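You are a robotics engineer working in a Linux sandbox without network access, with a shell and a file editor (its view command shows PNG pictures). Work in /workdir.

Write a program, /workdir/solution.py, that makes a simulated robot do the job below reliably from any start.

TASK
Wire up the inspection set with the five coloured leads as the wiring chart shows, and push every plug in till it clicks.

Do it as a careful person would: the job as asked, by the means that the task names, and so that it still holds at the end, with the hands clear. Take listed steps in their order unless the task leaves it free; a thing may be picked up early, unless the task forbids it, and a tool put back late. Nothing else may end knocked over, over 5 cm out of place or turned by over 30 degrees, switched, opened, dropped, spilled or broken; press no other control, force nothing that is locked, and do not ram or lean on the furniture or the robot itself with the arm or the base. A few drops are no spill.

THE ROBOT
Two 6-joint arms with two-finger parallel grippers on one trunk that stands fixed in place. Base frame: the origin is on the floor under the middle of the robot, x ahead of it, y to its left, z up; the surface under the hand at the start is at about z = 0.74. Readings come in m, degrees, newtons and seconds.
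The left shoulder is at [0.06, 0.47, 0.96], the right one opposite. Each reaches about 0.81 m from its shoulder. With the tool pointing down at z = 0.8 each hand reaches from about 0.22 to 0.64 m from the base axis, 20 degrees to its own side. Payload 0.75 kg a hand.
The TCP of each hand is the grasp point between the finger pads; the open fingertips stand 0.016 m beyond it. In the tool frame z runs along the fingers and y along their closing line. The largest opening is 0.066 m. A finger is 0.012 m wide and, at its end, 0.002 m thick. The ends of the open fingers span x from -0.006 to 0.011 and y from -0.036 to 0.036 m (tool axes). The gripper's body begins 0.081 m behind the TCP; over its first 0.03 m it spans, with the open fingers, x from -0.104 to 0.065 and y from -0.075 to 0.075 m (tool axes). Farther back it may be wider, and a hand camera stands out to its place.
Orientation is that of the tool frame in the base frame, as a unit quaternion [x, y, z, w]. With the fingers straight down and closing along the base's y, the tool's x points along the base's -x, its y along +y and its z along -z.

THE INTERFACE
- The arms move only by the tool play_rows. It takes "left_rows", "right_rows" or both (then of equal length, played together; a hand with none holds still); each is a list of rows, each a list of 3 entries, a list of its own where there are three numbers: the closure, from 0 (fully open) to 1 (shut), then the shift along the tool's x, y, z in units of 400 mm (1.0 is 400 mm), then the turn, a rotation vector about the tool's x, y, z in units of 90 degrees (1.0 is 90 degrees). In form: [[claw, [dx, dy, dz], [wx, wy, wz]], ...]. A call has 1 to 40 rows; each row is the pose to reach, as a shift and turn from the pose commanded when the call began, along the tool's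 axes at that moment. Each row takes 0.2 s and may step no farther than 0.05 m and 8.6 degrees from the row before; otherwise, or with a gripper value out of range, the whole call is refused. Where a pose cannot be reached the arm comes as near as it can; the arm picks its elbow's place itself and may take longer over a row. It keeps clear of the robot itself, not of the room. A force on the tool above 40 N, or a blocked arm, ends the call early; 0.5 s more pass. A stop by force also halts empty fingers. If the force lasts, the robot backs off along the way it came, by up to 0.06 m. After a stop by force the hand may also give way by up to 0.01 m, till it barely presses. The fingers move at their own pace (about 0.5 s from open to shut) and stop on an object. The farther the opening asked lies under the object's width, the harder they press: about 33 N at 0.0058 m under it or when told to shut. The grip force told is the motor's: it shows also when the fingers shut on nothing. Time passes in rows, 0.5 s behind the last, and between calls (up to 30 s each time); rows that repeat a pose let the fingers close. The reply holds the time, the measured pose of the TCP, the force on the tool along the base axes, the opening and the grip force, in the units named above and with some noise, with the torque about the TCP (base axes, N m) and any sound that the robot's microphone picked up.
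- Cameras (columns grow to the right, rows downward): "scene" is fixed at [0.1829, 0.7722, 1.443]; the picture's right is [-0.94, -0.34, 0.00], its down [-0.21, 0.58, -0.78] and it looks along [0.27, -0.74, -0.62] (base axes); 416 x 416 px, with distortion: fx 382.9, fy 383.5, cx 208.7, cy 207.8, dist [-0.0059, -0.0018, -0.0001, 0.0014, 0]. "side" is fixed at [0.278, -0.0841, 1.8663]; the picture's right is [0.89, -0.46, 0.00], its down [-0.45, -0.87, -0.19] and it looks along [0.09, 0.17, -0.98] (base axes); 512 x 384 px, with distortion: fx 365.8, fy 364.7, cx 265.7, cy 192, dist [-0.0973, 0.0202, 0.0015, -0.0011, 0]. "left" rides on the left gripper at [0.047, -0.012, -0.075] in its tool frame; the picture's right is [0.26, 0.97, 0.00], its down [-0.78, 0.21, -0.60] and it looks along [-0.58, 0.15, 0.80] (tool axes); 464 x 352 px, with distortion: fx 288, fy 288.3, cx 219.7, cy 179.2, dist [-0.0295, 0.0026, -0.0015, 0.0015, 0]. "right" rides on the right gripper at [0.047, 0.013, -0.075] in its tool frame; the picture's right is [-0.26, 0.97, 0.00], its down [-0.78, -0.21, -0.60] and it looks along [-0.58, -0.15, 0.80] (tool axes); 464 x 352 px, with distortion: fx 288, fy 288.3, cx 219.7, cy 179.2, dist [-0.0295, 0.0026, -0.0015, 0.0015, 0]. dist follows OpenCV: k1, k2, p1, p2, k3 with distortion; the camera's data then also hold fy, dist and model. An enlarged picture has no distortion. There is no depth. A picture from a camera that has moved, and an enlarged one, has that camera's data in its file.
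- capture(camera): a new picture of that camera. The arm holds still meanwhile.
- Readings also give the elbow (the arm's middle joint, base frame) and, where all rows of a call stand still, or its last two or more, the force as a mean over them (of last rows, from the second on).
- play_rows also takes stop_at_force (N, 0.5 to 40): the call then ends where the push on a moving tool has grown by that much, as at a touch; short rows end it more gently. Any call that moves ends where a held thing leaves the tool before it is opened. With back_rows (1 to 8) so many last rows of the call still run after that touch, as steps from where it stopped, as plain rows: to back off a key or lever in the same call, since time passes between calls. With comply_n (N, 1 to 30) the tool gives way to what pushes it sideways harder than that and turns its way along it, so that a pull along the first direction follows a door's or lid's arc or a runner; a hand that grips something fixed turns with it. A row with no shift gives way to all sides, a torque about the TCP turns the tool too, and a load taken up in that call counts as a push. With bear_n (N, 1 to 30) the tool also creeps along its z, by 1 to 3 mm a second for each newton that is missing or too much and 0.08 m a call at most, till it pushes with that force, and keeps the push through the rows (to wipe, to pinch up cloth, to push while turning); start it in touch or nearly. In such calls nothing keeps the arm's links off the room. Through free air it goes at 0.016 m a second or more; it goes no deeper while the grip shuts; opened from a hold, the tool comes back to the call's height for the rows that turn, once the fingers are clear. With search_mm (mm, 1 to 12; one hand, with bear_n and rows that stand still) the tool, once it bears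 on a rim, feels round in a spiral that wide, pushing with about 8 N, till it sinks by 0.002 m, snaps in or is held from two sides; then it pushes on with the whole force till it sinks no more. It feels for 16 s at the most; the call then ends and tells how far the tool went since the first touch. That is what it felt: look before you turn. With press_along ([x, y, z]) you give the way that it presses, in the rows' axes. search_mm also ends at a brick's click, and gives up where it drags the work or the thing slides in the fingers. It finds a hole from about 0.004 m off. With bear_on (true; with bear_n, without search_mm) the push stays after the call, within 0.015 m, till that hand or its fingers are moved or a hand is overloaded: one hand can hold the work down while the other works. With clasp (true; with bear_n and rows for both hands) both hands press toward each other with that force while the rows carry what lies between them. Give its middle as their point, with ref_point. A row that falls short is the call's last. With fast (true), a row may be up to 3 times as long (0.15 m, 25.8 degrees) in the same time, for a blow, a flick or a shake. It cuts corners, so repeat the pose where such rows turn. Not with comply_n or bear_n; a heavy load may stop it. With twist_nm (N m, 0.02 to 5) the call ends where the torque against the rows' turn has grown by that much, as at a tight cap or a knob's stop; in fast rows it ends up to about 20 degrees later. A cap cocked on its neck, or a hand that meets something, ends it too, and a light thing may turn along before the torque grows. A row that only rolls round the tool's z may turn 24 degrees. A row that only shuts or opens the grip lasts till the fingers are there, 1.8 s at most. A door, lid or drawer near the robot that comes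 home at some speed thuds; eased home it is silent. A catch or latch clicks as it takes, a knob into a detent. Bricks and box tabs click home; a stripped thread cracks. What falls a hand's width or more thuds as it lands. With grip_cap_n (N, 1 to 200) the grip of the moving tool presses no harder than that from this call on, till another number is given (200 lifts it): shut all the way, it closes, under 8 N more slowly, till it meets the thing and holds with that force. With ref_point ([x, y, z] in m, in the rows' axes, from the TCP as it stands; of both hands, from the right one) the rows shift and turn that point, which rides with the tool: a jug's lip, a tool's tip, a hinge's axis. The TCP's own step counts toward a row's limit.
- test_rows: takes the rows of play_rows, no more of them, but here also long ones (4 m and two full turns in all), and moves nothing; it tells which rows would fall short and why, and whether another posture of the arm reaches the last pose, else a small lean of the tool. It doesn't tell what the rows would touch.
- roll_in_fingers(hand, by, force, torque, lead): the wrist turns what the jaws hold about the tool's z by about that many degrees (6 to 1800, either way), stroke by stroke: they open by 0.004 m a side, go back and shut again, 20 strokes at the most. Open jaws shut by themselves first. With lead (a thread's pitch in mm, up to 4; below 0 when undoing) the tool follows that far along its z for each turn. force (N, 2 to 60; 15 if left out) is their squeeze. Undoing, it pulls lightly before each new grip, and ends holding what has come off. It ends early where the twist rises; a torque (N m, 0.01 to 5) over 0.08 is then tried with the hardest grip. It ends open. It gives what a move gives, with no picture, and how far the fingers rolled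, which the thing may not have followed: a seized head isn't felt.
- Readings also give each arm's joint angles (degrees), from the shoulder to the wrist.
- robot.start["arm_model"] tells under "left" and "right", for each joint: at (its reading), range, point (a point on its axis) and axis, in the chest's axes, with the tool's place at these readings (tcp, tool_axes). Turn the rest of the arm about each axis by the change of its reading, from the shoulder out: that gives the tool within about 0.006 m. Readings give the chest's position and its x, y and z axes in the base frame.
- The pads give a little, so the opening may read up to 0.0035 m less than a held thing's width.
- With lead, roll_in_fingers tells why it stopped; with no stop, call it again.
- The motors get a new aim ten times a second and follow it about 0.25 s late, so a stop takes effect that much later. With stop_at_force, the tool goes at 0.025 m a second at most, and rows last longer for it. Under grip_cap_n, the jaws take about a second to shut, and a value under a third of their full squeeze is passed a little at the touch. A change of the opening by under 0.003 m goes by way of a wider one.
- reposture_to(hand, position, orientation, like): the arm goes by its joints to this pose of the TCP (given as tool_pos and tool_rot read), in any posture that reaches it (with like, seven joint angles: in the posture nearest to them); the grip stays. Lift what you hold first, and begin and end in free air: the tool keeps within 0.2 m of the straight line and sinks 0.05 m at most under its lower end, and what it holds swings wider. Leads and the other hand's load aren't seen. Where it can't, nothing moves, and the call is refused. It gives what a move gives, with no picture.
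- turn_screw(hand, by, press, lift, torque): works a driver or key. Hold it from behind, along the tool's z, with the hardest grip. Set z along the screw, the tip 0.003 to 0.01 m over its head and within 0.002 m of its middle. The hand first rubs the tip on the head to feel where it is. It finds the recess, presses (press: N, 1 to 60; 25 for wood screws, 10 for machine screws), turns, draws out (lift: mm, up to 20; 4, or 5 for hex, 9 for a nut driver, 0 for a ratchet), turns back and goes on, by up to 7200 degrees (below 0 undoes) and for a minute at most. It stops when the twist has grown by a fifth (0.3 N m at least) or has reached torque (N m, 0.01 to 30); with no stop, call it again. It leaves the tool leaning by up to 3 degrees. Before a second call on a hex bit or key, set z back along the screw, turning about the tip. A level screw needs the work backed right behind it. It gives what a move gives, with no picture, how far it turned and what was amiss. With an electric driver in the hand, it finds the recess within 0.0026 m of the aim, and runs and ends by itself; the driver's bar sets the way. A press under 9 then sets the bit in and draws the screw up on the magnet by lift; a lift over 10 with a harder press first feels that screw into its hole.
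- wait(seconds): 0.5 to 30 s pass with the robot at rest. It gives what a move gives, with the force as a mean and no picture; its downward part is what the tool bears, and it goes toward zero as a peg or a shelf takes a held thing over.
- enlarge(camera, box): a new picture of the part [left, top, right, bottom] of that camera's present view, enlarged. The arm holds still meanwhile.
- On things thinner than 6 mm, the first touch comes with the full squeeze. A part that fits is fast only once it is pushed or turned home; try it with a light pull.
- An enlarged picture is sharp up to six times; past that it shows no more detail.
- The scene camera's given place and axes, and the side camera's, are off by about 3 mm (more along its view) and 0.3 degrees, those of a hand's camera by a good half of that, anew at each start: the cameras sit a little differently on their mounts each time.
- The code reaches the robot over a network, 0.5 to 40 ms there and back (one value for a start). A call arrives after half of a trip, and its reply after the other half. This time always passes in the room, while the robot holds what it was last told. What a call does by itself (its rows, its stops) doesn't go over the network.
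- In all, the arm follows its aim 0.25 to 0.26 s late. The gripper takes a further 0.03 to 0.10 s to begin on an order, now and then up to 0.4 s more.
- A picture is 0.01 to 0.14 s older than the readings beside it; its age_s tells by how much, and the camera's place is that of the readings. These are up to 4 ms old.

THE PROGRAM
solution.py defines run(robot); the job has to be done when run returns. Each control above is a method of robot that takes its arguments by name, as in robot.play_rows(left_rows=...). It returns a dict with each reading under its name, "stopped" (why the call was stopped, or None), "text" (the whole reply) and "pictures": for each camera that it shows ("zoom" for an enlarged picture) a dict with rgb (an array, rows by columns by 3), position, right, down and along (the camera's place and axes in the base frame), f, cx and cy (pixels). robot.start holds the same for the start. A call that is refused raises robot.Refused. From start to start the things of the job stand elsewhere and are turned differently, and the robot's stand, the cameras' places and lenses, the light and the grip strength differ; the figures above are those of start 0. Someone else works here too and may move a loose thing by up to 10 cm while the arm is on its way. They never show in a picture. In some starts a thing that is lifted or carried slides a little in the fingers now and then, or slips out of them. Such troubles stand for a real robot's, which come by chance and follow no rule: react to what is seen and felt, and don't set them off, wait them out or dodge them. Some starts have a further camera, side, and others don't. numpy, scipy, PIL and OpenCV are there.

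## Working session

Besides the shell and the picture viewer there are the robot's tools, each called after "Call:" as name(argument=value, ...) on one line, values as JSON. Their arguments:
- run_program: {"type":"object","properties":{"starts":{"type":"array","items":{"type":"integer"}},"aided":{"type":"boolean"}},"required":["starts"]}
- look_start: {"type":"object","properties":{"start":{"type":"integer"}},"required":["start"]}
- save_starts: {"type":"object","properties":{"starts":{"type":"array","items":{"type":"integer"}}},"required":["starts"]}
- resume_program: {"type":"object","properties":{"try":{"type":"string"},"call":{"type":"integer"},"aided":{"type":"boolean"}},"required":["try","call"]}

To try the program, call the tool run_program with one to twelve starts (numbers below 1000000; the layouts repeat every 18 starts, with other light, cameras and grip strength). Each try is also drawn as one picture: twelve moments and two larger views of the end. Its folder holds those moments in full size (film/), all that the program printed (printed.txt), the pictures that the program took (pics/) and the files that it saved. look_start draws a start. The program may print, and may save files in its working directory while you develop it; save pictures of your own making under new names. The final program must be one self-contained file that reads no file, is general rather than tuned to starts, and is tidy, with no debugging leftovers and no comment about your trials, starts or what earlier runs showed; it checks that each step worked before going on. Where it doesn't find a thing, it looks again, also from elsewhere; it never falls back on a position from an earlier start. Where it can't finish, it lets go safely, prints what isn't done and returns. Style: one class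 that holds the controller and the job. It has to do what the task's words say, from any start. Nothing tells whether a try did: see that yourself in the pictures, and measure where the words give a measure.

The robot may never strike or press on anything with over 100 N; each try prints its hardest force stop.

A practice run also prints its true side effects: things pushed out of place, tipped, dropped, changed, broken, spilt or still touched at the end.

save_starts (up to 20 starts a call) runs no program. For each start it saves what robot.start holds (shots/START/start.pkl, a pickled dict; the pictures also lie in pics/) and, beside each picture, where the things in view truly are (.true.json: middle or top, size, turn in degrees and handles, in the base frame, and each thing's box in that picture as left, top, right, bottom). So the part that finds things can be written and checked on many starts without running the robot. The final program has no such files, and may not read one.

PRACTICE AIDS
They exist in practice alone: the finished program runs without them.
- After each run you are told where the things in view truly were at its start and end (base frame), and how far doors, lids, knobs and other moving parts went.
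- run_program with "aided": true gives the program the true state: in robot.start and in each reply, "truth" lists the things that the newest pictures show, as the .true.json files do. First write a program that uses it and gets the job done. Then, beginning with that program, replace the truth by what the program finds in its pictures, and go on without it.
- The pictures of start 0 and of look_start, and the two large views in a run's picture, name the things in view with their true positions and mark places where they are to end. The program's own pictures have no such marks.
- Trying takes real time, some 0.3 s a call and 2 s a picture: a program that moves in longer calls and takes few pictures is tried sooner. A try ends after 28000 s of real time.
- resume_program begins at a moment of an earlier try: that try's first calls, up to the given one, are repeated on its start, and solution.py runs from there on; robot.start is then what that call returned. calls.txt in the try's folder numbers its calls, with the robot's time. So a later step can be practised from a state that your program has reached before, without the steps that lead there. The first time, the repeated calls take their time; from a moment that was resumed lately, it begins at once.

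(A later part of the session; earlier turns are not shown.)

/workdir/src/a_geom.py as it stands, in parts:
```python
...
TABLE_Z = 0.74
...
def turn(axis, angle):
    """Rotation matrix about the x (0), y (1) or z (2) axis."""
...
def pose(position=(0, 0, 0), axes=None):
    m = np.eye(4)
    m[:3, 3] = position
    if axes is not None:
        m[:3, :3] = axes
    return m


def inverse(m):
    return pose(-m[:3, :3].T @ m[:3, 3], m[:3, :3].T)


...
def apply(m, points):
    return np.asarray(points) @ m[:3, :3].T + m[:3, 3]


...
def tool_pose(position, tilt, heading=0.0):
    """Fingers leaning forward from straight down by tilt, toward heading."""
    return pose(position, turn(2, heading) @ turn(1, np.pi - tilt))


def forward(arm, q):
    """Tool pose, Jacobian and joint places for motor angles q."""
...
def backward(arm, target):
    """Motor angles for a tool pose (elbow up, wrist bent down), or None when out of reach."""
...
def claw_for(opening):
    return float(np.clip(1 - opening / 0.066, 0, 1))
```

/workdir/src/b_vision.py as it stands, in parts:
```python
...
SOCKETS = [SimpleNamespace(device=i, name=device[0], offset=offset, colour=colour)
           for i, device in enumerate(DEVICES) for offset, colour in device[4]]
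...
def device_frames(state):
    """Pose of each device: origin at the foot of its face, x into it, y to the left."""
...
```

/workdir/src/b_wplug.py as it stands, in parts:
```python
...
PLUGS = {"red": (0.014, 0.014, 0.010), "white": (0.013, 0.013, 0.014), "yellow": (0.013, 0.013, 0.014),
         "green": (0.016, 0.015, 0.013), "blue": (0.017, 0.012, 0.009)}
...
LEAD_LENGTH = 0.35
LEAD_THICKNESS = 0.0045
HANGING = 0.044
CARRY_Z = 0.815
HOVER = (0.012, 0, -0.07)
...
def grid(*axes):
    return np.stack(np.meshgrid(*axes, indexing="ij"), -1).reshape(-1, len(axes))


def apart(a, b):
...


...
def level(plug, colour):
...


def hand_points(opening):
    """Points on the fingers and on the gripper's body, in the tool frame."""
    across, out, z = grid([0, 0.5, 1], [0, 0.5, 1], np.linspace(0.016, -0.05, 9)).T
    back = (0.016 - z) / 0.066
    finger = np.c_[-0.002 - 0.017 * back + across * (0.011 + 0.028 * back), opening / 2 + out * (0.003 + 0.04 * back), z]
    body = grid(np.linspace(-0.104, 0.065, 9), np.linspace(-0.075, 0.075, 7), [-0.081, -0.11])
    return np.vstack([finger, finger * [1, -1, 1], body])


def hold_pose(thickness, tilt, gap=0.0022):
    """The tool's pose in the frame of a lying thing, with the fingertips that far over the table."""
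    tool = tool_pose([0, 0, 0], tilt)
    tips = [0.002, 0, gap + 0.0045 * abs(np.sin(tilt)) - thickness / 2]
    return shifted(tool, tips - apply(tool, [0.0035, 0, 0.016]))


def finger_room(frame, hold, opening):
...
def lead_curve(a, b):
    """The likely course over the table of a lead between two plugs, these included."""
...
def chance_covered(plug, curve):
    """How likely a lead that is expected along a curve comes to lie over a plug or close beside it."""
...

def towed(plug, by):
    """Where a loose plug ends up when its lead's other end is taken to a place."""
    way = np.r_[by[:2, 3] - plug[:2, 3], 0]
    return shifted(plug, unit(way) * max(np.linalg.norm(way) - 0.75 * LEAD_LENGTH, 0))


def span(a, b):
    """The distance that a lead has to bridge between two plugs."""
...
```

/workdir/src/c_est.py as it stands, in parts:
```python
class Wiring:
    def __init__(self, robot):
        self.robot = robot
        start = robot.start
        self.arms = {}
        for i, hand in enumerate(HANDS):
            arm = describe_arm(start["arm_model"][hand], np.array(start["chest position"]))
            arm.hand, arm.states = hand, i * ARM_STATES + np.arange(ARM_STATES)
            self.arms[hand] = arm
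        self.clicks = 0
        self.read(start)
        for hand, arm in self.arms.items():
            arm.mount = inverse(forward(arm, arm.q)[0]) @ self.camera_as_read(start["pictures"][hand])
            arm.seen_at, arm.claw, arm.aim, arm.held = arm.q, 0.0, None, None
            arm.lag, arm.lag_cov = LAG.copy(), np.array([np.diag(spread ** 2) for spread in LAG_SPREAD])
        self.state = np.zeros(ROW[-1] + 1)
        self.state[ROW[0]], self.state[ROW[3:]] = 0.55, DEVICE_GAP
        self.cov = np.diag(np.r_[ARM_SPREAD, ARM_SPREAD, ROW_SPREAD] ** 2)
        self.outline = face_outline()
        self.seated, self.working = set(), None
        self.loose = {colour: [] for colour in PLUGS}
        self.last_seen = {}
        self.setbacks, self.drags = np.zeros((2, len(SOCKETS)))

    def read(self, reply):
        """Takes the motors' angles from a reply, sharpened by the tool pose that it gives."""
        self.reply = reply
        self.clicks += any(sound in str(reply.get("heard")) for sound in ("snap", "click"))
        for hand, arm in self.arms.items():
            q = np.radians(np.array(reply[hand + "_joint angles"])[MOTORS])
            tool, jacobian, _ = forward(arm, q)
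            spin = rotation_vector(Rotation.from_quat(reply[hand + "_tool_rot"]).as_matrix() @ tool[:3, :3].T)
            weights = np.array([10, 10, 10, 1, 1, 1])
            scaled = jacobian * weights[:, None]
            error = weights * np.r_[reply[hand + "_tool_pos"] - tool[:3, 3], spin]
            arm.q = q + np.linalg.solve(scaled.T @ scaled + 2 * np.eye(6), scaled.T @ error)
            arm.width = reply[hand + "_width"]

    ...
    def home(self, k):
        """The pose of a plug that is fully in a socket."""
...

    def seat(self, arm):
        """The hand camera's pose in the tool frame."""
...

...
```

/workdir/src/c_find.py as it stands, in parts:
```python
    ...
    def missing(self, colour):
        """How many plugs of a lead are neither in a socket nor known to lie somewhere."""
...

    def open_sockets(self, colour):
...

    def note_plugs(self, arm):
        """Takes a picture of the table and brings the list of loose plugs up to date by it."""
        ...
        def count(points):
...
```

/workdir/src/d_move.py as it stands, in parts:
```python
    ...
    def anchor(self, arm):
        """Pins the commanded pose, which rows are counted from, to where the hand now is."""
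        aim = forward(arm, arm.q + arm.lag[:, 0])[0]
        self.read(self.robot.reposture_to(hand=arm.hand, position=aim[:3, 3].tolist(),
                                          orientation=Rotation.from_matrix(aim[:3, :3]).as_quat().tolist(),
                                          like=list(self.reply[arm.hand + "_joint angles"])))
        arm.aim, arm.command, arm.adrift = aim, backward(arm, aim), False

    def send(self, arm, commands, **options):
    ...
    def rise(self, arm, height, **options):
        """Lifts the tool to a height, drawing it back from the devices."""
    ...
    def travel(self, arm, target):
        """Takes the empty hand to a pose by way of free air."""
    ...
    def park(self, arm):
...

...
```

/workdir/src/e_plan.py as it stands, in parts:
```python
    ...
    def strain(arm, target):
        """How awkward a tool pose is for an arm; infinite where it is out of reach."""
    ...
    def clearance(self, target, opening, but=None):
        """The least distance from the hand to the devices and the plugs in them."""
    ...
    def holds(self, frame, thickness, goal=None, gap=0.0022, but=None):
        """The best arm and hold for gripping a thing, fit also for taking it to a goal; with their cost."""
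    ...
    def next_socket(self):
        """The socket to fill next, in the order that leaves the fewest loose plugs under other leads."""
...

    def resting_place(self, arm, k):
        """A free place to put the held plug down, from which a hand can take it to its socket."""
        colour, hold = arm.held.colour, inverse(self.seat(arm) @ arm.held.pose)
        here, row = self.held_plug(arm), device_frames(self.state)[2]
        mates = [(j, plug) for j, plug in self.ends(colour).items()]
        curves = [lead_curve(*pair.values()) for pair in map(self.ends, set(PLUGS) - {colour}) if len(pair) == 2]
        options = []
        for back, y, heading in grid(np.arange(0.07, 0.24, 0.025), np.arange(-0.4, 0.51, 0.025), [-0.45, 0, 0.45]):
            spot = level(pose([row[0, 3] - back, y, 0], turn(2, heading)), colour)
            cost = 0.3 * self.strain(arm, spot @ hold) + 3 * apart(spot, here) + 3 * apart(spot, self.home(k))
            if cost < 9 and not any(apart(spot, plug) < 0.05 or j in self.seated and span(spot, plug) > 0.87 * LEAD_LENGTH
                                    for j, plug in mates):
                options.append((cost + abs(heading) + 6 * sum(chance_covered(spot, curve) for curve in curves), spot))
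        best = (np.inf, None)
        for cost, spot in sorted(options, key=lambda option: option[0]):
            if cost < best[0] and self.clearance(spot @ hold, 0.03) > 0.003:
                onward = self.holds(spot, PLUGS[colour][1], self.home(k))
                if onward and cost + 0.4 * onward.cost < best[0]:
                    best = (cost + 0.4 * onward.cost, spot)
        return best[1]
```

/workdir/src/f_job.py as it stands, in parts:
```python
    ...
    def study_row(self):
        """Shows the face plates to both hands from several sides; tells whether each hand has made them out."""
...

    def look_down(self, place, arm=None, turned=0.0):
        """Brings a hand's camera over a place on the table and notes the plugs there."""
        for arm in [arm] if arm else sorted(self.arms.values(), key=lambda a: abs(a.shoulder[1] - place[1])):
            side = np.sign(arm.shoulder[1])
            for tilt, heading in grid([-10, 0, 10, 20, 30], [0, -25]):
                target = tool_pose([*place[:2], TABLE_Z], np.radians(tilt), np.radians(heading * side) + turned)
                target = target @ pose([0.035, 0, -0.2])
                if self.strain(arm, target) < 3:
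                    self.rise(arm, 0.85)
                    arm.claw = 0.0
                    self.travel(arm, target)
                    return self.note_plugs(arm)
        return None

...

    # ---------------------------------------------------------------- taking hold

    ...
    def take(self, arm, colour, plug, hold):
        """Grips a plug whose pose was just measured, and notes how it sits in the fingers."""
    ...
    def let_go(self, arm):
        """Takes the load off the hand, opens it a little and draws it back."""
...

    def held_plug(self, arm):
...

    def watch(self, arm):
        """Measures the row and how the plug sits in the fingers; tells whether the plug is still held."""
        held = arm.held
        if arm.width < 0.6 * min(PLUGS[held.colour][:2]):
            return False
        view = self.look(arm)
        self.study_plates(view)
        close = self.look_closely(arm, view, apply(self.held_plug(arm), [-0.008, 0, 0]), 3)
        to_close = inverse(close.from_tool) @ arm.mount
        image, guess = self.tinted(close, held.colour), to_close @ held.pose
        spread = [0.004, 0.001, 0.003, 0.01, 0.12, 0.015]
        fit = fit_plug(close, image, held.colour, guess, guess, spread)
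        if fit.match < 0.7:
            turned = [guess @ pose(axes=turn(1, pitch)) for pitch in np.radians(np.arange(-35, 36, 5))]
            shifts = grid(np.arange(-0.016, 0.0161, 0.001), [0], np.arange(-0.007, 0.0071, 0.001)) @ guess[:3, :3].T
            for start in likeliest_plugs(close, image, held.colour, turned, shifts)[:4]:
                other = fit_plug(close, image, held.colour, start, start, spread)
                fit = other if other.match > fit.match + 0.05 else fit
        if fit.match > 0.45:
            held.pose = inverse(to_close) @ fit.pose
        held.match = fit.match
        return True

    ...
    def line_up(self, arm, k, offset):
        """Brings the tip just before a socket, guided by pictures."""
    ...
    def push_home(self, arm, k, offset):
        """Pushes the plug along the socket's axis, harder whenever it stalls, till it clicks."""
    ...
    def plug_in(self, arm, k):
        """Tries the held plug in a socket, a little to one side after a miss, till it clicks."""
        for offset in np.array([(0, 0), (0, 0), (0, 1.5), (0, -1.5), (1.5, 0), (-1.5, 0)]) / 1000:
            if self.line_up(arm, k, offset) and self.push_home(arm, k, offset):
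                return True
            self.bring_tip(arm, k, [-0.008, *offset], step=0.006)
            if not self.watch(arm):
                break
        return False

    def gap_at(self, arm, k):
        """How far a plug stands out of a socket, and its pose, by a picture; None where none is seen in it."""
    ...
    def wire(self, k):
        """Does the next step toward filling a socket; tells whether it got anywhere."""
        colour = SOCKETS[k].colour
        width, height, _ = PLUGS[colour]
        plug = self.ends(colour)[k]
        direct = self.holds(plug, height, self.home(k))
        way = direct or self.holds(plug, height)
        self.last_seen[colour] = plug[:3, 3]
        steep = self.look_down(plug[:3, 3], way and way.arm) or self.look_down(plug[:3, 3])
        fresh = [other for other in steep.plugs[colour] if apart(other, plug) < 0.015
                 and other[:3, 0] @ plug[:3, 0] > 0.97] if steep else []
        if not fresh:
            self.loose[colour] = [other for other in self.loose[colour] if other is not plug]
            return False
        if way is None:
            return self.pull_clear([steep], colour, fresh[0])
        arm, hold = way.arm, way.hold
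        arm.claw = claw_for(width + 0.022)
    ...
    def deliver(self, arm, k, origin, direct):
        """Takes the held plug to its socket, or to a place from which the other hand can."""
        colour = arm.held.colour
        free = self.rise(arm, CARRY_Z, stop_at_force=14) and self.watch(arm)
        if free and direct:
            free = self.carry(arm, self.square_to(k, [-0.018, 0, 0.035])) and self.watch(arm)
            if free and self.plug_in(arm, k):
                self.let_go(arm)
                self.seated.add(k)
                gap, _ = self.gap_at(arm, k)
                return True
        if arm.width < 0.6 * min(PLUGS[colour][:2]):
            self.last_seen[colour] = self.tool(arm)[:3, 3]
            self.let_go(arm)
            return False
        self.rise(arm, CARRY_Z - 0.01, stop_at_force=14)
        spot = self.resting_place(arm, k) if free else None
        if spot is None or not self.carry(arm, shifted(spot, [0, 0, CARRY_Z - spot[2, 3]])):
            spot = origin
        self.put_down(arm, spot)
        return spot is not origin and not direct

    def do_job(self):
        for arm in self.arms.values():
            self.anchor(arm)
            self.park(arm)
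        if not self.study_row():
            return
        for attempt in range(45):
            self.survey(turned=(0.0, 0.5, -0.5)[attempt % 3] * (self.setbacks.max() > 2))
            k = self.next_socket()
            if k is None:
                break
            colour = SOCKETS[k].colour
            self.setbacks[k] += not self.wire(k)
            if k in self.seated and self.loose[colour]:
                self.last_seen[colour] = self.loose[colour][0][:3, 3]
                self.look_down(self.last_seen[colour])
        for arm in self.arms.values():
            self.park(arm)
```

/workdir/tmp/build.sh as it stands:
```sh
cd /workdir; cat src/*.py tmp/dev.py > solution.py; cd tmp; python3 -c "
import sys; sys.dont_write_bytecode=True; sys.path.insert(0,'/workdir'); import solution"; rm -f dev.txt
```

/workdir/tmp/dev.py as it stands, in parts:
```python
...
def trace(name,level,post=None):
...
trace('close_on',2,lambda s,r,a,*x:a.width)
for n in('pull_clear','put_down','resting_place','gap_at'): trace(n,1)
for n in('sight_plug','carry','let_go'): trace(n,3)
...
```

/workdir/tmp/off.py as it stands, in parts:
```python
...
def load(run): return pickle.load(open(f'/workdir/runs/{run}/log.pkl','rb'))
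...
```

View /workdir/tmp/a.png

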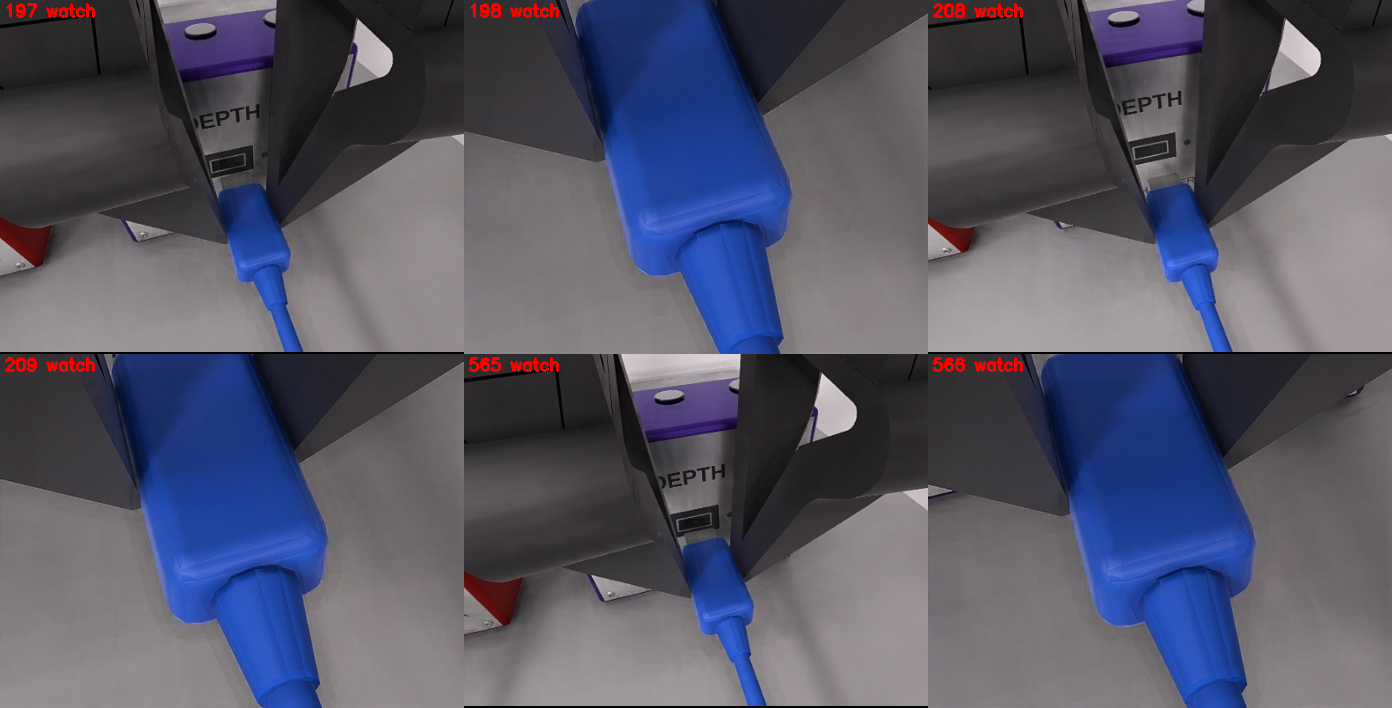

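```bash
cd /workdir; grep -h heard runs/0*/dev.txt | awk '{print $3}' | sort | uniq -c; grep -h -i 'heard\|sound' runs/011_start0/calls.txt | head -3; python3 - <<'E'
import pickle,glob,collections
for f in sorted(glob.glob('runs/0*/log.pkl')):
    L=pickle.load(open(f,'rb'))
    c=[(i,e[2].get('heard'),e[3] and e[3].get('tag')) for i,e in enumerate(L) if e[2].get('heard')]
    print(f,len(L),c[:14])
E
cat tmp/off.py | head -70; du -sh runs; df -h . | tail -1
```

```text
      8 snap
runs/004_start0/log.pkl 89 []
runs/005_start0/log.pkl 82 []
runs/006_start1/log.pkl 57 []
runs/006_start2/log.pkl 57 []
runs/007_start11/log.pkl 77 []
runs/007_start14/log.pkl 77 []
runs/007_start17/log.pkl 77 []
runs/007_start3/log.pkl 77 []
runs/007_start4/log.pkl 77 []
runs/007_start5/log.pkl 77 []
runs/007_start6/log.pkl 77 []
runs/007_start8/log.pkl 77 []
runs/008_start0/log.pkl 238 []
runs/009_start0/log.pkl 245 []
runs/010_start0/log.pkl 499 [(65, 'snap', 'push'), (112, 'snap', 'push'), (167, 'snap', 'push'), (216, 'snap', 'push'), (272, 'snap', 'push'), (328, 'snap', 'push'), (389, 'pop', 'search blue'), (433, 'snap', 'push'), (484, 'snap', 'push')]
runs/011_start0/log.pkl 888 [(73, 'snap', 'push_home'), (111, 'snap', 'push_home'), (168, 'snap', 'push_home'), (332, 'snap', 'push_home'), (369, 'snap', 'push_home'), (430, 'snap', 'push_home'), (470, 'snap', 'push_home'), (571, 'snap', 'push_home')]
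runs/011_start2/log.pkl 4 []
import pickle,sys,glob,time,json
exec(compile(''.join(open(f).read() for f in sorted(glob.glob('/workdir/src/*.py'))),'src','exec'))
np.set_printoptions(precision=2,suppress=True,linewidth=200)
USE=[False]
def load(run): return pickle.load(open(f'/workdir/runs/{run}/log.pkl','rb'))
def replay(run):
    log=load(run); W=Wiring(SimpleNamespace(start=log[0][2]))
    for i,(n,k,r,m) in enumerate(log[1:],1):
        if 'left_tool_pos' in r: W.read(r)
        if m.get('cov') is not None and USE[0]: W.state=m['state'].copy(); W.cov=m['cov'].astype(float)
        if n in('capture','enlarge') and k['camera'] in HANDS:
            yield W,W.make_view(W.arms[k['camera']],r['pictures'][k['camera'] if n=='capture' else 'zoom']),m,i,r
def draw(W,v,pts=None):
    im=v.rgb[...,::-1].copy(); o=W.outline
    P=apply(inverse(W.camera(v)),on_devices(W.state,o.device,o.place)); q=project(v,P)
    for p in q[in_clear(v,q)&(P[:,2]>.02)]: cv2.circle(im,(int(round(p[0])),int(round(p[1]))),1,(0,0,255),-1)
    return im
def sheet(ims,cols,out='/workdir/tmp/a.png',scale=1):
    h=max(i.shape[0] for i in ims); w=max(i.shape[1] for i in ims); M=np.zeros((-(-len(ims)//cols)*h,cols*w,3),np.uint8)
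    for k,i in enumerate(ims): M[k//cols*h:k//cols*h+i.shape[0],k%cols*w:k%cols*w+i.shape[1]]=i
    cv2.imwrite(out,M if scale==1 else cv2.resize(M,None,fx=scale,fy=scale,interpolation=cv2.INTER_AREA if scale<1 else cv2.INTER_CUBIC))
def true_plugs(start):
    out={}
    for f in glob.glob(f'/workdir/shots/{start%18}/pics/*.true.json'):
        for t in json.load(open(f))['things']:
            if 'plug' in t['name']: out[(t['name'].split()[0],tuple(t['centre']))]=t
    return [(c,true_pose(t)) for (c,_),t in out.items()]
def true_pose(t):
    c=t['name'].split()[0]
    return pose(t['centre'],turn(2,np.radians(t['yaw']+90)))@pose([(SLEEVE-PLUGS[c][2])/2,0,0])
BGR=dict(red=(0,255,255),white=(255,0,255),yellow=(0,0,255),green=(0,0,255),blue=(0,255,255))
def draw_plug(im,v,T,c,col=None,k=1):
    for p in silhouette(v,T,c)[1]: cv2.circle(im,(int(round(p[0]*k+(k-1)/2)),int(round(p[1]*k+(k-1)/2))),0 if k==1 else 1,col or BGR[c],-1)
683M	runs
/dev/vda        252G  2.1G   80G   3% /
```

```bash
cd /workdir; cp -r src tmp/src_011; python3 - <<'E'
import re
def sub(f,a,b,n=1):
    s=open('src/'+f).read(); assert s.count(a)>=1,(f,a); open('src/'+f,'w').write(s.replace(a,b) if n==0 else s.replace(a,b,n))
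sub('b_wplug.py','''    finger = np.c_[-0.002 - 0.017 * back + across * (0.011 + 0.028 * back), opening / 2 + out * (0.003 + 0.04 * back), z]
''','''    finger = np.c_[-0.005 - 0.019 * back + across * (0.014 + 0.03 * back), opening / 2 + out * (0.003 + 0.04 * back), z]
''')
sub('b_wplug.py','''    """The tool's pose in the frame of a lying thing, with the fingertips that far over the table."""
    tool = tool_pose([0, 0, 0], tilt)
    tips = [0.002, 0,''','''    """The tool's pose in the frame of a lying thing, with the fingertips that far over the table.

    Upright fingers grip farther back, to stay off the face that the plug goes into.
    """
    tool = tool_pose([0, 0, 0], tilt)
    tips = [np.interp(tilt, np.radians([10, 25]), [-0.005, 0.002]), 0,''')
sub('c_est.py','''        self.clicks = 0
''','''        self.clicks = self.pops = 0
''')
sub('c_est.py','''        self.clicks += any(sound in str(reply.get("heard")) for sound in ("snap", "click"))
''','''        heard = str(reply.get("heard"))
        self.clicks += "snap" in heard or "click" in heard
        self.pops += "pop" in heard
''')
sub('d_move.py','''        aim = forward(arm, arm.q + arm.lag[:, 0])[0]
        self.read(self.robot.reposture_to(hand=arm.hand, position=aim[:3, 3].tolist(),
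                                          orientation=Rotation.from_matrix(aim[:3, :3]).as_quat().tolist(),
                                          like=list(self.reply[arm.hand + "_joint angles"])))
        arm.aim, arm.command, arm.adrift = aim, backward(arm, aim), False
''','''        arm.command = arm.q + arm.lag[:, 0]
        arm.aim = forward(arm, arm.command)[0]
        try:
            self.read(self.robot.reposture_to(hand=arm.hand, position=arm.aim[:3, 3].tolist(),
                                              orientation=Rotation.from_matrix(arm.aim[:3, :3]).as_quat().tolist(),
                                              like=list(self.reply[arm.hand + "_joint angles"])))
            arm.adrift = False
        except self.robot.Refused:
            arm.adrift = True
''')
s=open('src/e_plan.py').read()
i=s.index('    def resting_place')
s=s[:i]+'''    def resting_place(self, arm, k):
        """A free place to put the held plug down, from which a hand can take it to its socket."""
        colour, hold = arm.held.colour, self.held_by(arm)
        here, row, mates = self.held_plug(arm), device_frames(self.state)[2], self.ends(colour)
        curves = [lead_curve(*pair.values()) for pair in map(self.ends, set(PLUGS) - {colour}) if len(pair) == 2]
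        options = []
        for back, y in grid(np.arange(0.07, 0.26, 0.02), np.arange(-0.4, 0.51, 0.02)):
            place = level(pose([row[0, 3] - back, y, 0]), colour)
            relaxed = np.mean([relaxed_heading(place, mate) for mate in mates.values()] or [0.0])
            for share in (0, 0.5, 1):
                spot = place @ pose(axes=turn(2, share * relaxed))
                cost = 0.3 * self.strain(arm, spot @ hold) + 3 * apart(spot, here) + 3 * apart(spot, self.home(k))
                if cost < 9 and all(apart(spot, mate) > 0.05 and (j not in self.seated or span(spot, mate) < TAUT)
                                    for j, mate in mates.items()):
                    cost += 0.5 * (1 - share) * abs(relaxed) + 6 * sum(chance_covered(spot, curve) for curve in curves)
                    options.append((cost, spot, place @ pose(axes=turn(2, relaxed))))
        best = (np.inf, None)
        for cost, spot, sprung in sorted(options, key=lambda option: option[0]):
            if cost < best[0] and self.clearance(spot @ hold, 0.03) > 0.003:
                planned, otherwise = (self.holds(plug, PLUGS[colour][1], self.home(k)) for plug in (spot, sprung))
                if planned:
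                    cost += 0.3 * planned.cost + 0.5 * (otherwise.cost if otherwise else 25)
                    best = min(best, (cost, spot), key=lambda option: option[0])
        return best[1]
'''
open('src/e_plan.py','w').write(s)
sub('b_wplug.py','''def towed(''','''def relaxed_heading(plug, mate):
    """The way that its lead tends to turn a loose plug."""
    way = plug[:2, 3] - lead_curve(plug, mate)[30]
    return np.arctan2(way[1], way[0])


def towed(''')
sub('b_wplug.py','''LEAD_THICKNESS =''','''TAUT = 0.87 * LEAD_LENGTH
LEAD_THICKNESS =''')
sub('f_job.py','0.87 * LEAD_LENGTH','TAUT')
sub('f_job.py','inverse(self.seat(arm) @ arm.held.pose)','self.held_by(arm)',0)
sub('f_job.py','''    def watch(self''','''    def held_by(self, arm):
        """The tool's pose in the frame of the held plug."""
        return inverse(self.seat(arm) @ arm.held.pose)

    def watch(self''')
s=open('src/f_job.py').read()
i=s.index('    def look_down'); j=s.index('    # ---------------------------------------------------------------- taking hold')
s=s[:i]+'''    def look_down(self, place, rather=None, turned=0.0):
        """Brings a hand's camera over a place on the table and notes the plugs there."""
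        for arm in sorted(self.arms.values(), key=lambda a: (a is not rather, abs(a.shoulder[1] - place[1]))):
            side = np.sign(arm.shoulder[1])
            for tilt, heading in grid([-10, 0, 10, 20, 30], [0, -25]):
                target = tool_pose([*place[:2], TABLE_Z], np.radians(tilt), np.radians(heading * side) + turned)
                target = target @ pose([0.035, 0, -0.2])
                if self.strain(arm, target) < 3:
                    self.rise(arm, 0.85)
                    arm.claw = 0.0
                    self.travel(arm, target)
                    return self.note_plugs(arm)
        return None

    def survey(self, looks, turned=0.0):
        """Looks over the table, the likeliest places first, till all the loose plugs are known."""
        row = device_frames(self.state)[2]
        places = list(apply(row, grid([-0.06, -0.13, -0.2, -0.27], np.arange(-0.52, 0.53, 0.13), [0])))
        for _ in range(looks):
            lacking = [colour for colour in PLUGS if self.missing(colour)]
            if not (lacking and places):
                return
            colour = min(lacking, key=self.searches.get)
            self.searches[colour] += 1
            ends = list(self.ends(colour).values()) or [self.home(k) for k in self.open_sockets(colour)]
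            likely = self.last_seen.get(colour, np.mean([end[:3, 3] for end in ends], 0) - [0.04, 0, 0])
            place = places.pop(np.argmin([np.linalg.norm((place - likely)[:2]) for place in places]))
            self.look_down(place, turned=turned)

    def review(self, colour):
        """Looks again at the loose plugs of a lead that has been moved."""
        for plug in list(self.loose[colour]):
            if any(plug is other for other in self.loose[colour]):
                self.last_seen[colour] = plug[:3, 3]
                self.look_down(plug[:3, 3], self.working)

'''+s[j:]
s=s.replace('''        steep = self.look_down(plug[:3, 3], way and way.arm) or self.look_down(plug[:3, 3])
''','''        steep = self.look_down(plug[:3, 3], way and way.arm)
''')
s=s.replace('''            if self.line_up(arm, k, offset) and self.push_home(arm, k, offset):
                return True
''','''            if self.clearance(self.home(k) @ self.held_by(arm), arm.width) < -0.001:
                break
            if self.line_up(arm, k, offset) and self.push_home(arm, k, offset):
                return True
''')
s=s.replace('''                self.seated.add(k)
                gap, _ = self.gap_at(arm, k)
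                return True
''','''                self.seated.add(k)
                gap, _ = self.gap_at(arm, k)
                return gap is not None and gap < HOME_GAP or self.check_socket(k)
''')
s=s.replace('''            self.last_seen[colour] = self.tool(arm)[:3, 3]
            self.let_go(arm)
            return False
''','''            self.last_seen[colour] = self.tool(arm)[:3, 3]
            self.let_go(arm)
            return free is None and self.check_socket(k)
''') if False else s
i=s.index('    def do_job')
s=s[:i]+'''    def check_socket(self, k):
        """Looks whether a socket has its plug fully in, and pushes it home where it stands out."""
        colour = SOCKETS[k].colour
        width, height, _ = PLUGS[colour]
        self.seated.add(k)
        way, gap = self.holds(self.home(k), height, but=k), None
        for offset in ((0, 0, -0.05), (0.015, 0.01, -0.07), (-0.005, -0.01, -0.06)) if way else ():
            way.arm.claw = claw_for(width + 0.022)
            self.travel(way.arm, self.home(k) @ way.hold @ pose(offset))
            seen, plug = self.gap_at(way.arm, k)
            if seen is not None and seen < HOME_GAP:
                return True
            if seen is not None and gap is not None:
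                if self.take(way.arm, colour, plug, way.hold):
                    self.push_home(way.arm, k, (0, 0))
                    self.let_go(way.arm)
                seen, _ = self.gap_at(way.arm, k)
                if seen is not None and seen < HOME_GAP:
                    return True
            gap = seen if gap is None else gap
        self.seated.discard(k)
        self.last_seen[colour] = apply(self.home(k), [-0.03, 0, 0])
        return False

    def inspect(self):
        """Checks every socket that may have a plug in it; tells whether all are filled."""
        self.pops = 0
        for k, socket in enumerate(SOCKETS):
            if k in self.seated or self.missing(socket.colour):
                self.check_socket(k)
        return len(self.seated) == len(SOCKETS) and not self.pops

    def do_job(self):
        for arm in self.arms.values():
            self.anchor(arm)
            self.park(arm)
        if not self.study_row():
            return
        self.survey(14)
        turns = [0.0, 0.5, -0.5, 0.0]
        for _ in range(60):
            if self.pops:
                self.inspect()
            self.survey(4)
            k = self.next_socket()
            if k is not None:
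                self.setbacks[k] += not self.wire(k)
                self.review(SOCKETS[k].colour)
            elif self.inspect() or not turns:
                break
            else:
                self.survey(36, turns.pop(0))
        for arm in self.arms.values():
            self.park(arm)
'''
open('src/f_job.py','w').write(s)
sub('c_est.py','''        self.last_seen = {}
''','''        self.last_seen, self.searches = {}, dict.fromkeys(PLUGS, 0)
''')
sub('b_wplug.py','''CARRY_Z =''','''HOME_GAP = 0.0023
CARRY_Z =''')
s=open('tmp/dev.py').read()
s=s.replace("for n in('pull_clear','put_down','resting_place','gap_at'): trace(n,1)","for n in('pull_clear','put_down','resting_place','gap_at','check_socket','inspect'): trace(n,1)")
open('tmp/dev.py','w').write(s)
E
sh tmp/build.sh; sed -n '/def wire/,/def check_socket/p' src/f_job.py | head -5
```

```text
    def wire(self, k):
        """Does the next step toward filling a socket; tells whether it got anywhere."""
        colour = SOCKETS[k].colour
        width, height, _ = PLUGS[colour]
        plug = self.ends(colour)[k]
```

Call:
run_program(starts=[0,1,2,3,4,5], aided=true)

```text
start 0: the program ran to its end; ended at 1047 s after 560 calls; force stops 0; side effects: none; picture: runs/012_start0/film.png
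truly, at the start (base frame, m): red lead middle [0.383, 0.244, 0.743]; red plug middle [0.453, 0.342, 0.747], turned -51.0 degrees; red plug middle [0.493, 0.292, 0.747], turned -51.0 degrees; white lead middle [0.362, 0.096, 0.743]; white plug middle [0.463, 0.166, 0.746], turned -71.0 degrees; white plug middle [0.484, 0.106, 0.746], turned -71.0 degrees; yellow lead middle [0.37, 0.01, 0.743]; yellow plug middle [0.482, 0.062, 0.746], turned -80.0 degrees; yellow plug middle [0.492, -0.001, 0.746], turned -80.0 degrees; green lead middle [0.316, -0.132, 0.743]; green plug middle [0.438, -0.114, 0.747], turned -97.0 degrees; green plug middle [0.43, -0.178, 0.747], turned -97.0 degrees; blue lead middle [0.227, -0.283, 0.742]; blue plug middle [0.335, -0.23, 0.746], turned -80.0 degrees; blue plug middle [0.347, -0.293, 0.746], turned -79.0 degrees
truly, at the end (base frame, m): red lead middle [0.415, 0.362, 0.762]; red plug middle [0.529, 0.415, 0.781], turned -90.0 degrees; red plug middle [0.528, 0.31, 0.78], turned -90.0 degrees; white lead middle [0.415, 0.196, 0.761]; white plug middle [0.53, 0.25, 0.78], turned -90.0 degrees; white plug middle [0.531, 0.145, 0.78], turned -90.0 degrees; yellow lead middle [0.46, -0.011, 0.769]; yellow plug middle [0.531, 0.085, 0.78], turned -90.0 degrees; yellow plug middle [0.531, -0.135, 0.78], turned -89.0 degrees; green lead middle [0.434, -0.101, 0.761]; green plug middle [0.531, 0.025, 0.78], turned -90.0 degrees; green plug middle [0.529, -0.23, 0.78], turned -91.0 degrees; blue lead middle [0.453, -0.192, 0.769]; blue plug middle [0.528, -0.035, 0.78], turned -90.0 degrees; blue plug middle [0.528, -0.35, 0.78], turned -90.0 degrees; screw-in filter middle [0.34, 0.71, 0.746], turned -90.0 degrees
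seated [0, 1, 2, 3, 4, 5, 6, 7, 8, 9]

start 1: the program ran to its end; ended at 3794 s after 1477 calls; force stops 0; side effects: none; picture: runs/012_start1/film.png
truly, at the start (base frame, m): red lead middle [0.331, 0.364, 0.743]; red plug middle [0.452, 0.356, 0.747], turned -109.0 degrees; red plug middle [0.431, 0.295, 0.747], turned -109.0 degrees; white lead middle [0.315, 0.133, 0.743]; white plug middle [0.424, 0.19, 0.746], turned -78.0 degrees; white plug middle [0.437, 0.127, 0.746], turned -78.0 degrees; yellow lead middle [0.339, 0.008, 0.743]; yellow plug middle [0.446, 0.068, 0.746], turned -76.0 degrees; yellow plug middle [0.461, 0.005, 0.746], turned -76.0 degrees; green lead middle [0.283, -0.146, 0.743]; green plug middle [0.376, -0.066, 0.747], turned -65.0 degrees; green plug middle [0.404, -0.124, 0.747], turned -65.0 degrees; blue lead middle [0.299, -0.33, 0.743]; blue plug middle [0.414, -0.296, 0.746], turned -89.0 degrees; blue plug middle [0.415, -0.36, 0.746], turned -89.0 degrees
truly, at the end (base frame, m): red lead middle [0.415, 0.363, 0.761]; red plug middle [0.529, 0.415, 0.78], turned -90.0 degrees; red plug middle [0.528, 0.31, 0.78], turned -89.0 degrees; white lead middle [0.415, 0.196, 0.761]; white plug middle [0.53, 0.25, 0.78], turned -90.0 degrees; white plug middle [0.531, 0.145, 0.78], turned -90.0 degrees; yellow lead middle [0.427, -0.027, 0.76]; yellow plug middle [0.531, 0.085, 0.78], turned -89.0 degrees; yellow plug middle [0.531, -0.135, 0.78], turned -91.0 degrees; green lead middle [0.399, -0.151, 0.755]; green plug middle [0.475, -0.02, 0.749], turned -57.0 degrees; green plug middle [0.53, -0.229, 0.78], turned -92.0 degrees; blue lead middle [0.299, -0.33, 0.743]; blue plug middle [0.414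, -0.296, 0.746], turned -89.0 degrees; blue plug middle [0.415, -0.36, 0.746], turned -89.0 degrees; screw-in filter middle [0.34, 0.71, 0.746], turned -90.0 degrees
seated [0, 1, 2, 3, 4, 7, 8]

start 2: the program ran to its end; ended at 1120 s after 583 calls; force stops 0; side effects: none; picture: runs/012_start2/film.png
truly, at the start (base frame, m): red lead middle [0.375, 0.518, 0.743]; red plug middle [0.493, 0.545, 0.747], turned -92.0 degrees; red plug middle [0.491, 0.481, 0.747], turned -92.0 degrees; white lead middle [0.408, 0.306, 0.743]; white plug middle [0.514, 0.368, 0.746], turned -75.0 degrees; white plug middle [0.531, 0.306, 0.746], turned -75.0 degrees; yellow lead middle [0.35, 0.113, 0.743]; yellow plug middle [0.473, 0.116, 0.746], turned -104.0 degrees; yellow plug middle [0.458, 0.054, 0.746], turned -104.0 degrees; green lead middle [0.342, -0.039, 0.743]; green plug middle [0.463, -0.022, 0.747], turned -97.0 degrees; green plug middle [0.455, -0.085, 0.747], turned -97.0 degrees; blue lead middle [0.347, -0.146, 0.743]; blue plug middle [0.467, -0.137, 0.746], turned -101.0 degrees; blue plug middle [0.455, -0.2, 0.746], turned -101.0 degrees
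truly, at the end (base frame, m): red lead middle [0.415, 0.462, 0.762]; red plug middle [0.528, 0.515, 0.78], turned -89.0 degrees; red plug middle [0.529, 0.41, 0.78], turned -90.0 degrees; white lead middle [0.415, 0.297, 0.761]; white plug middle [0.53, 0.35, 0.78], turned -90.0 degrees; white plug middle [0.531, 0.245, 0.78], turned -89.0 degrees; yellow lead middle [0.426, 0.074, 0.761]; yellow plug middle [0.53, 0.185, 0.78], turned -89.0 degrees; yellow plug middle [0.531, -0.035, 0.78], turned -90.0 degrees; green lead middle [0.433, -0.002, 0.761]; green plug middle [0.53, 0.124, 0.78], turned -89.0 degrees; green plug middle [0.529, -0.13, 0.78], turned -91.0 degrees; blue lead middle [0.45, -0.094, 0.77]; blue plug middle [0.528, 0.064, 0.78], turned -87.0 degrees; blue plug middle [0.528, -0.25, 0.78], turned -91.0 degrees
seated [0, 1, 2, 3, 4, 5, 6, 7, 8, 9]

start 3: the program ran to its end; ended at 3657 s after 1433 calls; force stops 0; side effects: none; picture: runs/012_start3/film.png
truly, at the start (base frame, m): red lead middle [0.246, 0.246, 0.743]; red plug middle [0.321, 0.34, 0.747], turned -54.0 degrees; red plug middle [0.359, 0.288, 0.747], turned -54.0 degrees; white lead middle [0.391, 0.307, 0.746]; white plug middle [0.51, 0.304, 0.746], turned -108.0 degrees; white plug middle [0.49, 0.243, 0.746], turned -108.0 degrees; yellow lead middle [0.352, -0.056, 0.743]; yellow plug middle [0.45, 0.019, 0.746], turned -68.0 degrees; yellow plug middle [0.474, -0.04, 0.746], turned -68.0 degrees; green lead middle [0.324, -0.192, 0.743]; green plug middle [0.417, -0.112, 0.747], turned -65.0 degrees; green plug middle [0.445, -0.17, 0.747], turned -65.0 degrees; blue lead middle [0.394, -0.294, 0.743]; blue plug middle [0.507, -0.336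, 0.746], turned -126.0 degrees; blue plug middle [0.47, -0.388, 0.746], turned -126.0 degrees
truly, at the end (base frame, m): red lead middle [0.415, 0.361, 0.762]; red plug middle [0.528, 0.415, 0.78], turned -90.0 degrees; red plug middle [0.529, 0.31, 0.78], turned -90.0 degrees; white lead middle [0.419, 0.196, 0.76]; white plug middle [0.531, 0.25, 0.78], turned -90.0 degrees; white plug middle [0.531, 0.145, 0.78], turned -90.0 degrees; yellow lead middle [0.426, -0.025, 0.761]; yellow plug middle [0.531, 0.085, 0.78], turned -90.0 degrees; yellow plug middle [0.53, -0.135, 0.78], turned -90.0 degrees; green lead middle [0.351, -0.213, 0.752]; green plug middle [0.299, -0.077, 0.749], turned -44.0 degrees; green plug middle [0.53, -0.23, 0.78], turned -90.0 degrees; blue lead middle [0.45, -0.191, 0.772]; blue plug middle [0.528, -0.035, 0.78], turned -89.0 degrees; blue plug middle [0.528, -0.349, 0.78], turned -93.0 degrees; screw-in filter middle [0.34, 0.71, 0.746], turned -90.0 degrees
seated [0, 1, 2, 3, 4, 6, 7, 8, 9]

start 4: the program ran to its end; ended at 3881 s after 1577 calls; force stops 0; side effects: none; picture: runs/012_start4/film.png
truly, at the start (base frame, m): red lead middle [0.379, 0.356, 0.743]; red plug middle [0.499, 0.344, 0.747], turned -111.0 degrees; red plug middle [0.476, 0.284, 0.747], turned -111.0 degrees; white lead middle [0.372, 0.219, 0.743]; white plug middle [0.49, 0.185, 0.746], turned -122.0 degrees; white plug middle [0.456, 0.13, 0.746], turned -122.0 degrees; yellow lead middle [0.331, 0.016, 0.743]; yellow plug middle [0.453, 0.002, 0.746], turned -112.0 degrees; yellow plug middle [0.429, -0.058, 0.746], turned -112.0 degrees; green lead middle [0.325, -0.154, 0.743]; green plug middle [0.436, -0.102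, 0.747], turned -81.0 degrees; green plug middle [0.446, -0.165, 0.747], turned -80.0 degrees; blue lead middle [0.221, -0.235, 0.742]; blue plug middle [0.341, -0.21, 0.746], turned -89.0 degrees; blue plug middle [0.333, -0.273, 0.746], turned -97.0 degrees
truly, at the end (base frame, m): red lead middle [0.396, 0.311, 0.753]; red plug middle [0.478, 0.389, 0.747], turned -70.0 degrees; red plug middle [0.528, 0.31, 0.78], turned -89.0 degrees; white lead middle [0.415, 0.196, 0.762]; white plug middle [0.531, 0.25, 0.78], turned -90.0 degrees; white plug middle [0.531, 0.145, 0.78], turned -90.0 degrees; yellow lead middle [0.427, -0.026, 0.76]; yellow plug middle [0.531, 0.085, 0.78], turned -89.0 degrees; yellow plug middle [0.53, -0.135, 0.78], turned -91.0 degrees; green lead middle [0.4, -0.149, 0.755]; green plug middle [0.473, -0.013, 0.749], turned -56.0 degrees; green plug middle [0.53, -0.229, 0.78], turned -91.0 degrees; blue lead middle [0.379, -0.318, 0.751]; blue plug middle [0.384, -0.165, 0.746], turned -16.0 degrees; blue plug middle [0.528, -0.35, 0.779], turned -90.0 degrees; screw-in filter middle [0.34, 0.71, 0.746], turned -90.0 degrees
seated [1, 2, 3, 4, 7, 8, 9]

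start 5: the program ran to its end; ended at 1218 s after 625 calls; force stops 0; side effects: none; picture: runs/012_start5/film.png
truly, at the start (base frame, m): red lead middle [0.263, 0.415, 0.743]; red plug middle [0.377, 0.377, 0.747], turned -124.0 degrees; red plug middle [0.341, 0.324, 0.747], turned -124.0 degrees; white lead middle [0.396, 0.217, 0.743]; white plug middle [0.499, 0.284, 0.746], turned -72.0 degrees; white plug middle [0.518, 0.223, 0.746], turned -72.0 degrees; yellow lead middle [0.372, -0.012, 0.743]; yellow plug middle [0.48, 0.046, 0.746], turned -77.0 degrees; yellow plug middle [0.494, -0.017, 0.746], turned -77.0 degrees; green lead middle [0.366, -0.115, 0.743]; green plug middle [0.486, -0.088, 0.747], turned -93.0 degrees; green plug middle [0.483, -0.152, 0.747], turned -93.0 degrees; blue lead middle [0.334, -0.261, 0.743]; blue plug middle [0.446, -0.307, 0.746], turned -128.0 degrees; blue plug middle [0.407, -0.357, 0.746], turned -128.0 degrees
truly, at the end (base frame, m): red lead middle [0.414, 0.363, 0.761]; red plug middle [0.527, 0.415, 0.78], turned -90.0 degrees; red plug middle [0.528, 0.31, 0.78], turned -89.0 degrees; white lead middle [0.415, 0.198, 0.761]; white plug middle [0.53, 0.25, 0.78], turned -90.0 degrees; white plug middle [0.531, 0.145, 0.78], turned -90.0 degrees; yellow lead middle [0.427, -0.025, 0.76]; yellow plug middle [0.53, 0.085, 0.78], turned -90.0 degrees; yellow plug middle [0.531, -0.135, 0.78], turned -90.0 degrees; green lead middle [0.434, -0.102, 0.763]; green plug middle [0.53, 0.025, 0.78], turned -89.0 degrees; green plug middle [0.53, -0.23, 0.78], turned -90.0 degrees; blue lead middle [0.449, -0.197, 0.769]; blue plug middle [0.527, -0.038, 0.78], turned -83.0 degrees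; blue plug middle [0.528, -0.35, 0.78], turned -91.0 degrees; screw-in filter middle [0.34, 0.71, 0.746], turned -90.0 degrees
seated [0, 1, 2, 3, 4, 5, 6, 7, 8, 9]
```

```bash
cd /workdir; cat > tmp/sum.py <<'E'
import sys,re
# one line per wire step
def summary(run,lo=0,hi=10**9):
    out=[];cur=None
    for l in open(f'/workdir/runs/{run}/dev.txt'):
        t=l.split()
        if not t or t[0]=='mv': continue
        if t[0]=='wire': cur=[f'{t[1]} k{t[2]}']; n=int(t[1]); continue
        if t[0]=='=wire':
            if lo<=n<=hi: out.append(' '.join(cur)+' =>'+t[3][0])
            cur=None; continue
        tgt=cur if cur is not None else []
        r=l.split('->')[-1].strip()
        if t[0]=='note_plugs':
            if cur is not None: tgt.append('see'+t[2][0].upper())
        elif t[0]=='sight_plug':
            if 'None' in r: tgt.append('NOSIGHT')
            elif not any(x.startswith('@') for x in tgt): tgt.append('@'+t[2]+r[3:-1])
        elif t[0]=='cover':
            if int(t[2]): tgt.append('cov'+t[2])
        elif t[0]=='close_on':
            if 'False' in r: tgt.append('GRIP'+r[5:])
        elif t[0]=='watch':
            if 'False' in r: tgt.append('LOST')
            elif float(r.split()[1][1:])<0.5: tgt.append(r.split()[1])
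        elif t[0] in('line_up','push_home','carry'):
            if 'False' in r: tgt.append(t[0].upper()+r[5:].replace('  ',' '))
        elif t[0]=='heard': tgt.append(t[2]+str(round(-float(t[3].strip('[,')))))
        elif t[0]=='gap_at': tgt.append('gap'+(r.split()[0][1:] if 'None' in r else f'{float(r.split()[0][1:])*1000:.1f}'))
        elif t[0]=='resting_place': tgt.append('rest'+r)
        elif t[0]=='pull_clear': tgt.append('drag'+r[0])
        elif t[0] in('check_socket','inspect','study_row'):
            if 'False' in r: tgt.append(t[0]+t[2]+'F')
        elif t[0] in('let_go','put_down'): pass
        elif t[0]=='!far': tgt.append('FAR'+t[1])
        elif t[0]=='!STOP': tgt.append('STOP'+t[1]+t[2])
        else: tgt.append(l.strip()[:150])
        if cur is None and tgt and lo<=(int(re.match(r'\d+',t[1]).group()) if len(t)>1 and t[1][0].isdigit() else lo)<=hi:
            if out and out[-1].startswith('  '): out[-1]+=' '+tgt[0]
            else: out.append('  '+tgt[0])
    return out
if __name__=='__main__':
    a=sys.argv[1:]
    print('\n'.join(summary(a[0],*map(int,a[1:]))))
E
for s in 0 2 5; do echo == $s; python3 tmp/sum.py 012_start$s; done
```

```text
== 0
40 k1 seeL @l(489,296,40) snap10 gap-0.4 =>T
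80 k0 seeL @l(485,376,10) snap15 gap-1.2 =>T
113 k3 seeL @l(477,108,20) cov13 dragT =>T
135 k3 seeL @l(438,114,19) snap15 gap-0.4 =>T
174 k2 seeL @l(495,190,-4) snap12 gap0.6 =>T
207 k4 seeL @l(478,65,11) snap14 gap-1.1 =>T
249 k5 seeR @r(435,-112,-7) rest(331,-40,0) =>T
276 k7 seeR @r(493,2,-3) snap15 gap-2.0 =>T
312 k5 seeR @r(339,-33,39) cov53 dragT =>T
334 k5 seeR @r(299,-54,52) rest(291,60,73) =>T
357 k5 seeL @l(291,62,73) snap12 gap-1.2 =>T
397 k9 seeR @r(347,-291,11) snap20 gap-0.7 =>T
434 k8 seeR @r(429,-167,-52) snap13 gap-0.4 =>T
469 k6 seeR @r(351,-205,76) snap20 gap-1.2 =>T
  gap-1.3 gap-0.5 gap0.5 gap-0.1 gap-0.8 gap-1.6 gap-1.1 gap-0.7 gap-0.5 gap-0.7 seated [0, 1, 2, 3, 4, 5, 6, 7, 8, 9]
== 2
53 k2 seeL @l(519,359,14) snap13 gap0.8 =>T
91 k7 seeL @l(460,46,-15) rest(438,-60,-20) =>T
120 k4 seeL @l(478,107,10) snap12 gap0.5 =>T
162 k5 seeL @l(464,-29,-8) snap11 gap-0.6 =>T
205 k6 seeR @r(468,-144,-12) rest(299,60,84) =>T
230 k8 seeR @r(458,-92,-45) snap13 gap-0.1 =>T
266 k7 seeL @l(418,-14,-62) rest(338,-80,-99) =>T
291 k7 seeR @r(341,-79,-96) snap10 gap-1.2 =>T
330 k6 seeL @l(299,63,83) snap15 gap-0.1 =>T
375 k9 seeR @r(453,-189,-59) snap14 gap-1.0 =>T
410 k3 seeL @l(536,298,14) dragT =>T
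427 k3 seeL @l(509,277,-10) snap13 gap-0.0 =>T
461 k0 seeL @l(505,536,-3) snap14 gap-1.0 =>T
499 k1 seeL @l(502,472,4) snap14 gap-0.9 =>T
  gap-0.6 gap-0.7 gap1.0 gap0.2 gap0.3 gap-0.4 gap-0.3 gap-1.6 gap0.0 gap-1.1 seated [0, 1, 2, 3, 4, 5, 6, 7, 8, 9]
== 5
43 k0 seeL @l(382,375,-34) snap13 gap0.2 =>T
80 k2 seeL @l(499,282,17) snap13 gap1.4 =>T
115 k9 seeR @r(411,-360,-38) snap14 gap-0.8 =>T
158 k4 seeL @l(484,46,13) snap13 gap-0.6 =>T
205 k5 seeR @r(489,-89,-3) rest(297,100,47) =>T
235 k8 seeR @r(426,-113,-14) rest(437,-200,-35) =>F
267 k7 seeR @r(501,-17,-7) snap18 gap-1.3 =>T
306 k5 seeR @r(316,41,97) rest(297,60,37) =>T
332 k5 seeL @l(296,68,61) snap18 gap-1.2 =>T
378 k3 seeL @l(519,222,18) dragT =>T
393 k3 seeL @l(512,189,-7) snap19 gap-0.4 =>T
427 k1 seeL @l(351,301,-74) snap13 gap-0.4 =>T
460 k8 seeR @r(413,-169,-59) snap13 gap-1.4 =>T
498 k6 seeR @r(503,-296,1) cov20 dragT =>T
518 k6 seeR @r(483,-268,28) rest(297,-140,108) =>T
540 k6 seeR @r(300,-137,105) snap14 gap0.1 =>T
  gap0.1 gap-0.2 gap1.0 gap-0.3 gap-0.0 gap-1.3 gap0.0 gap-1.3 gap-1.6 gap-0.6 seated [0, 1, 2, 3, 4, 5, 6, 7, 8, 9]
```

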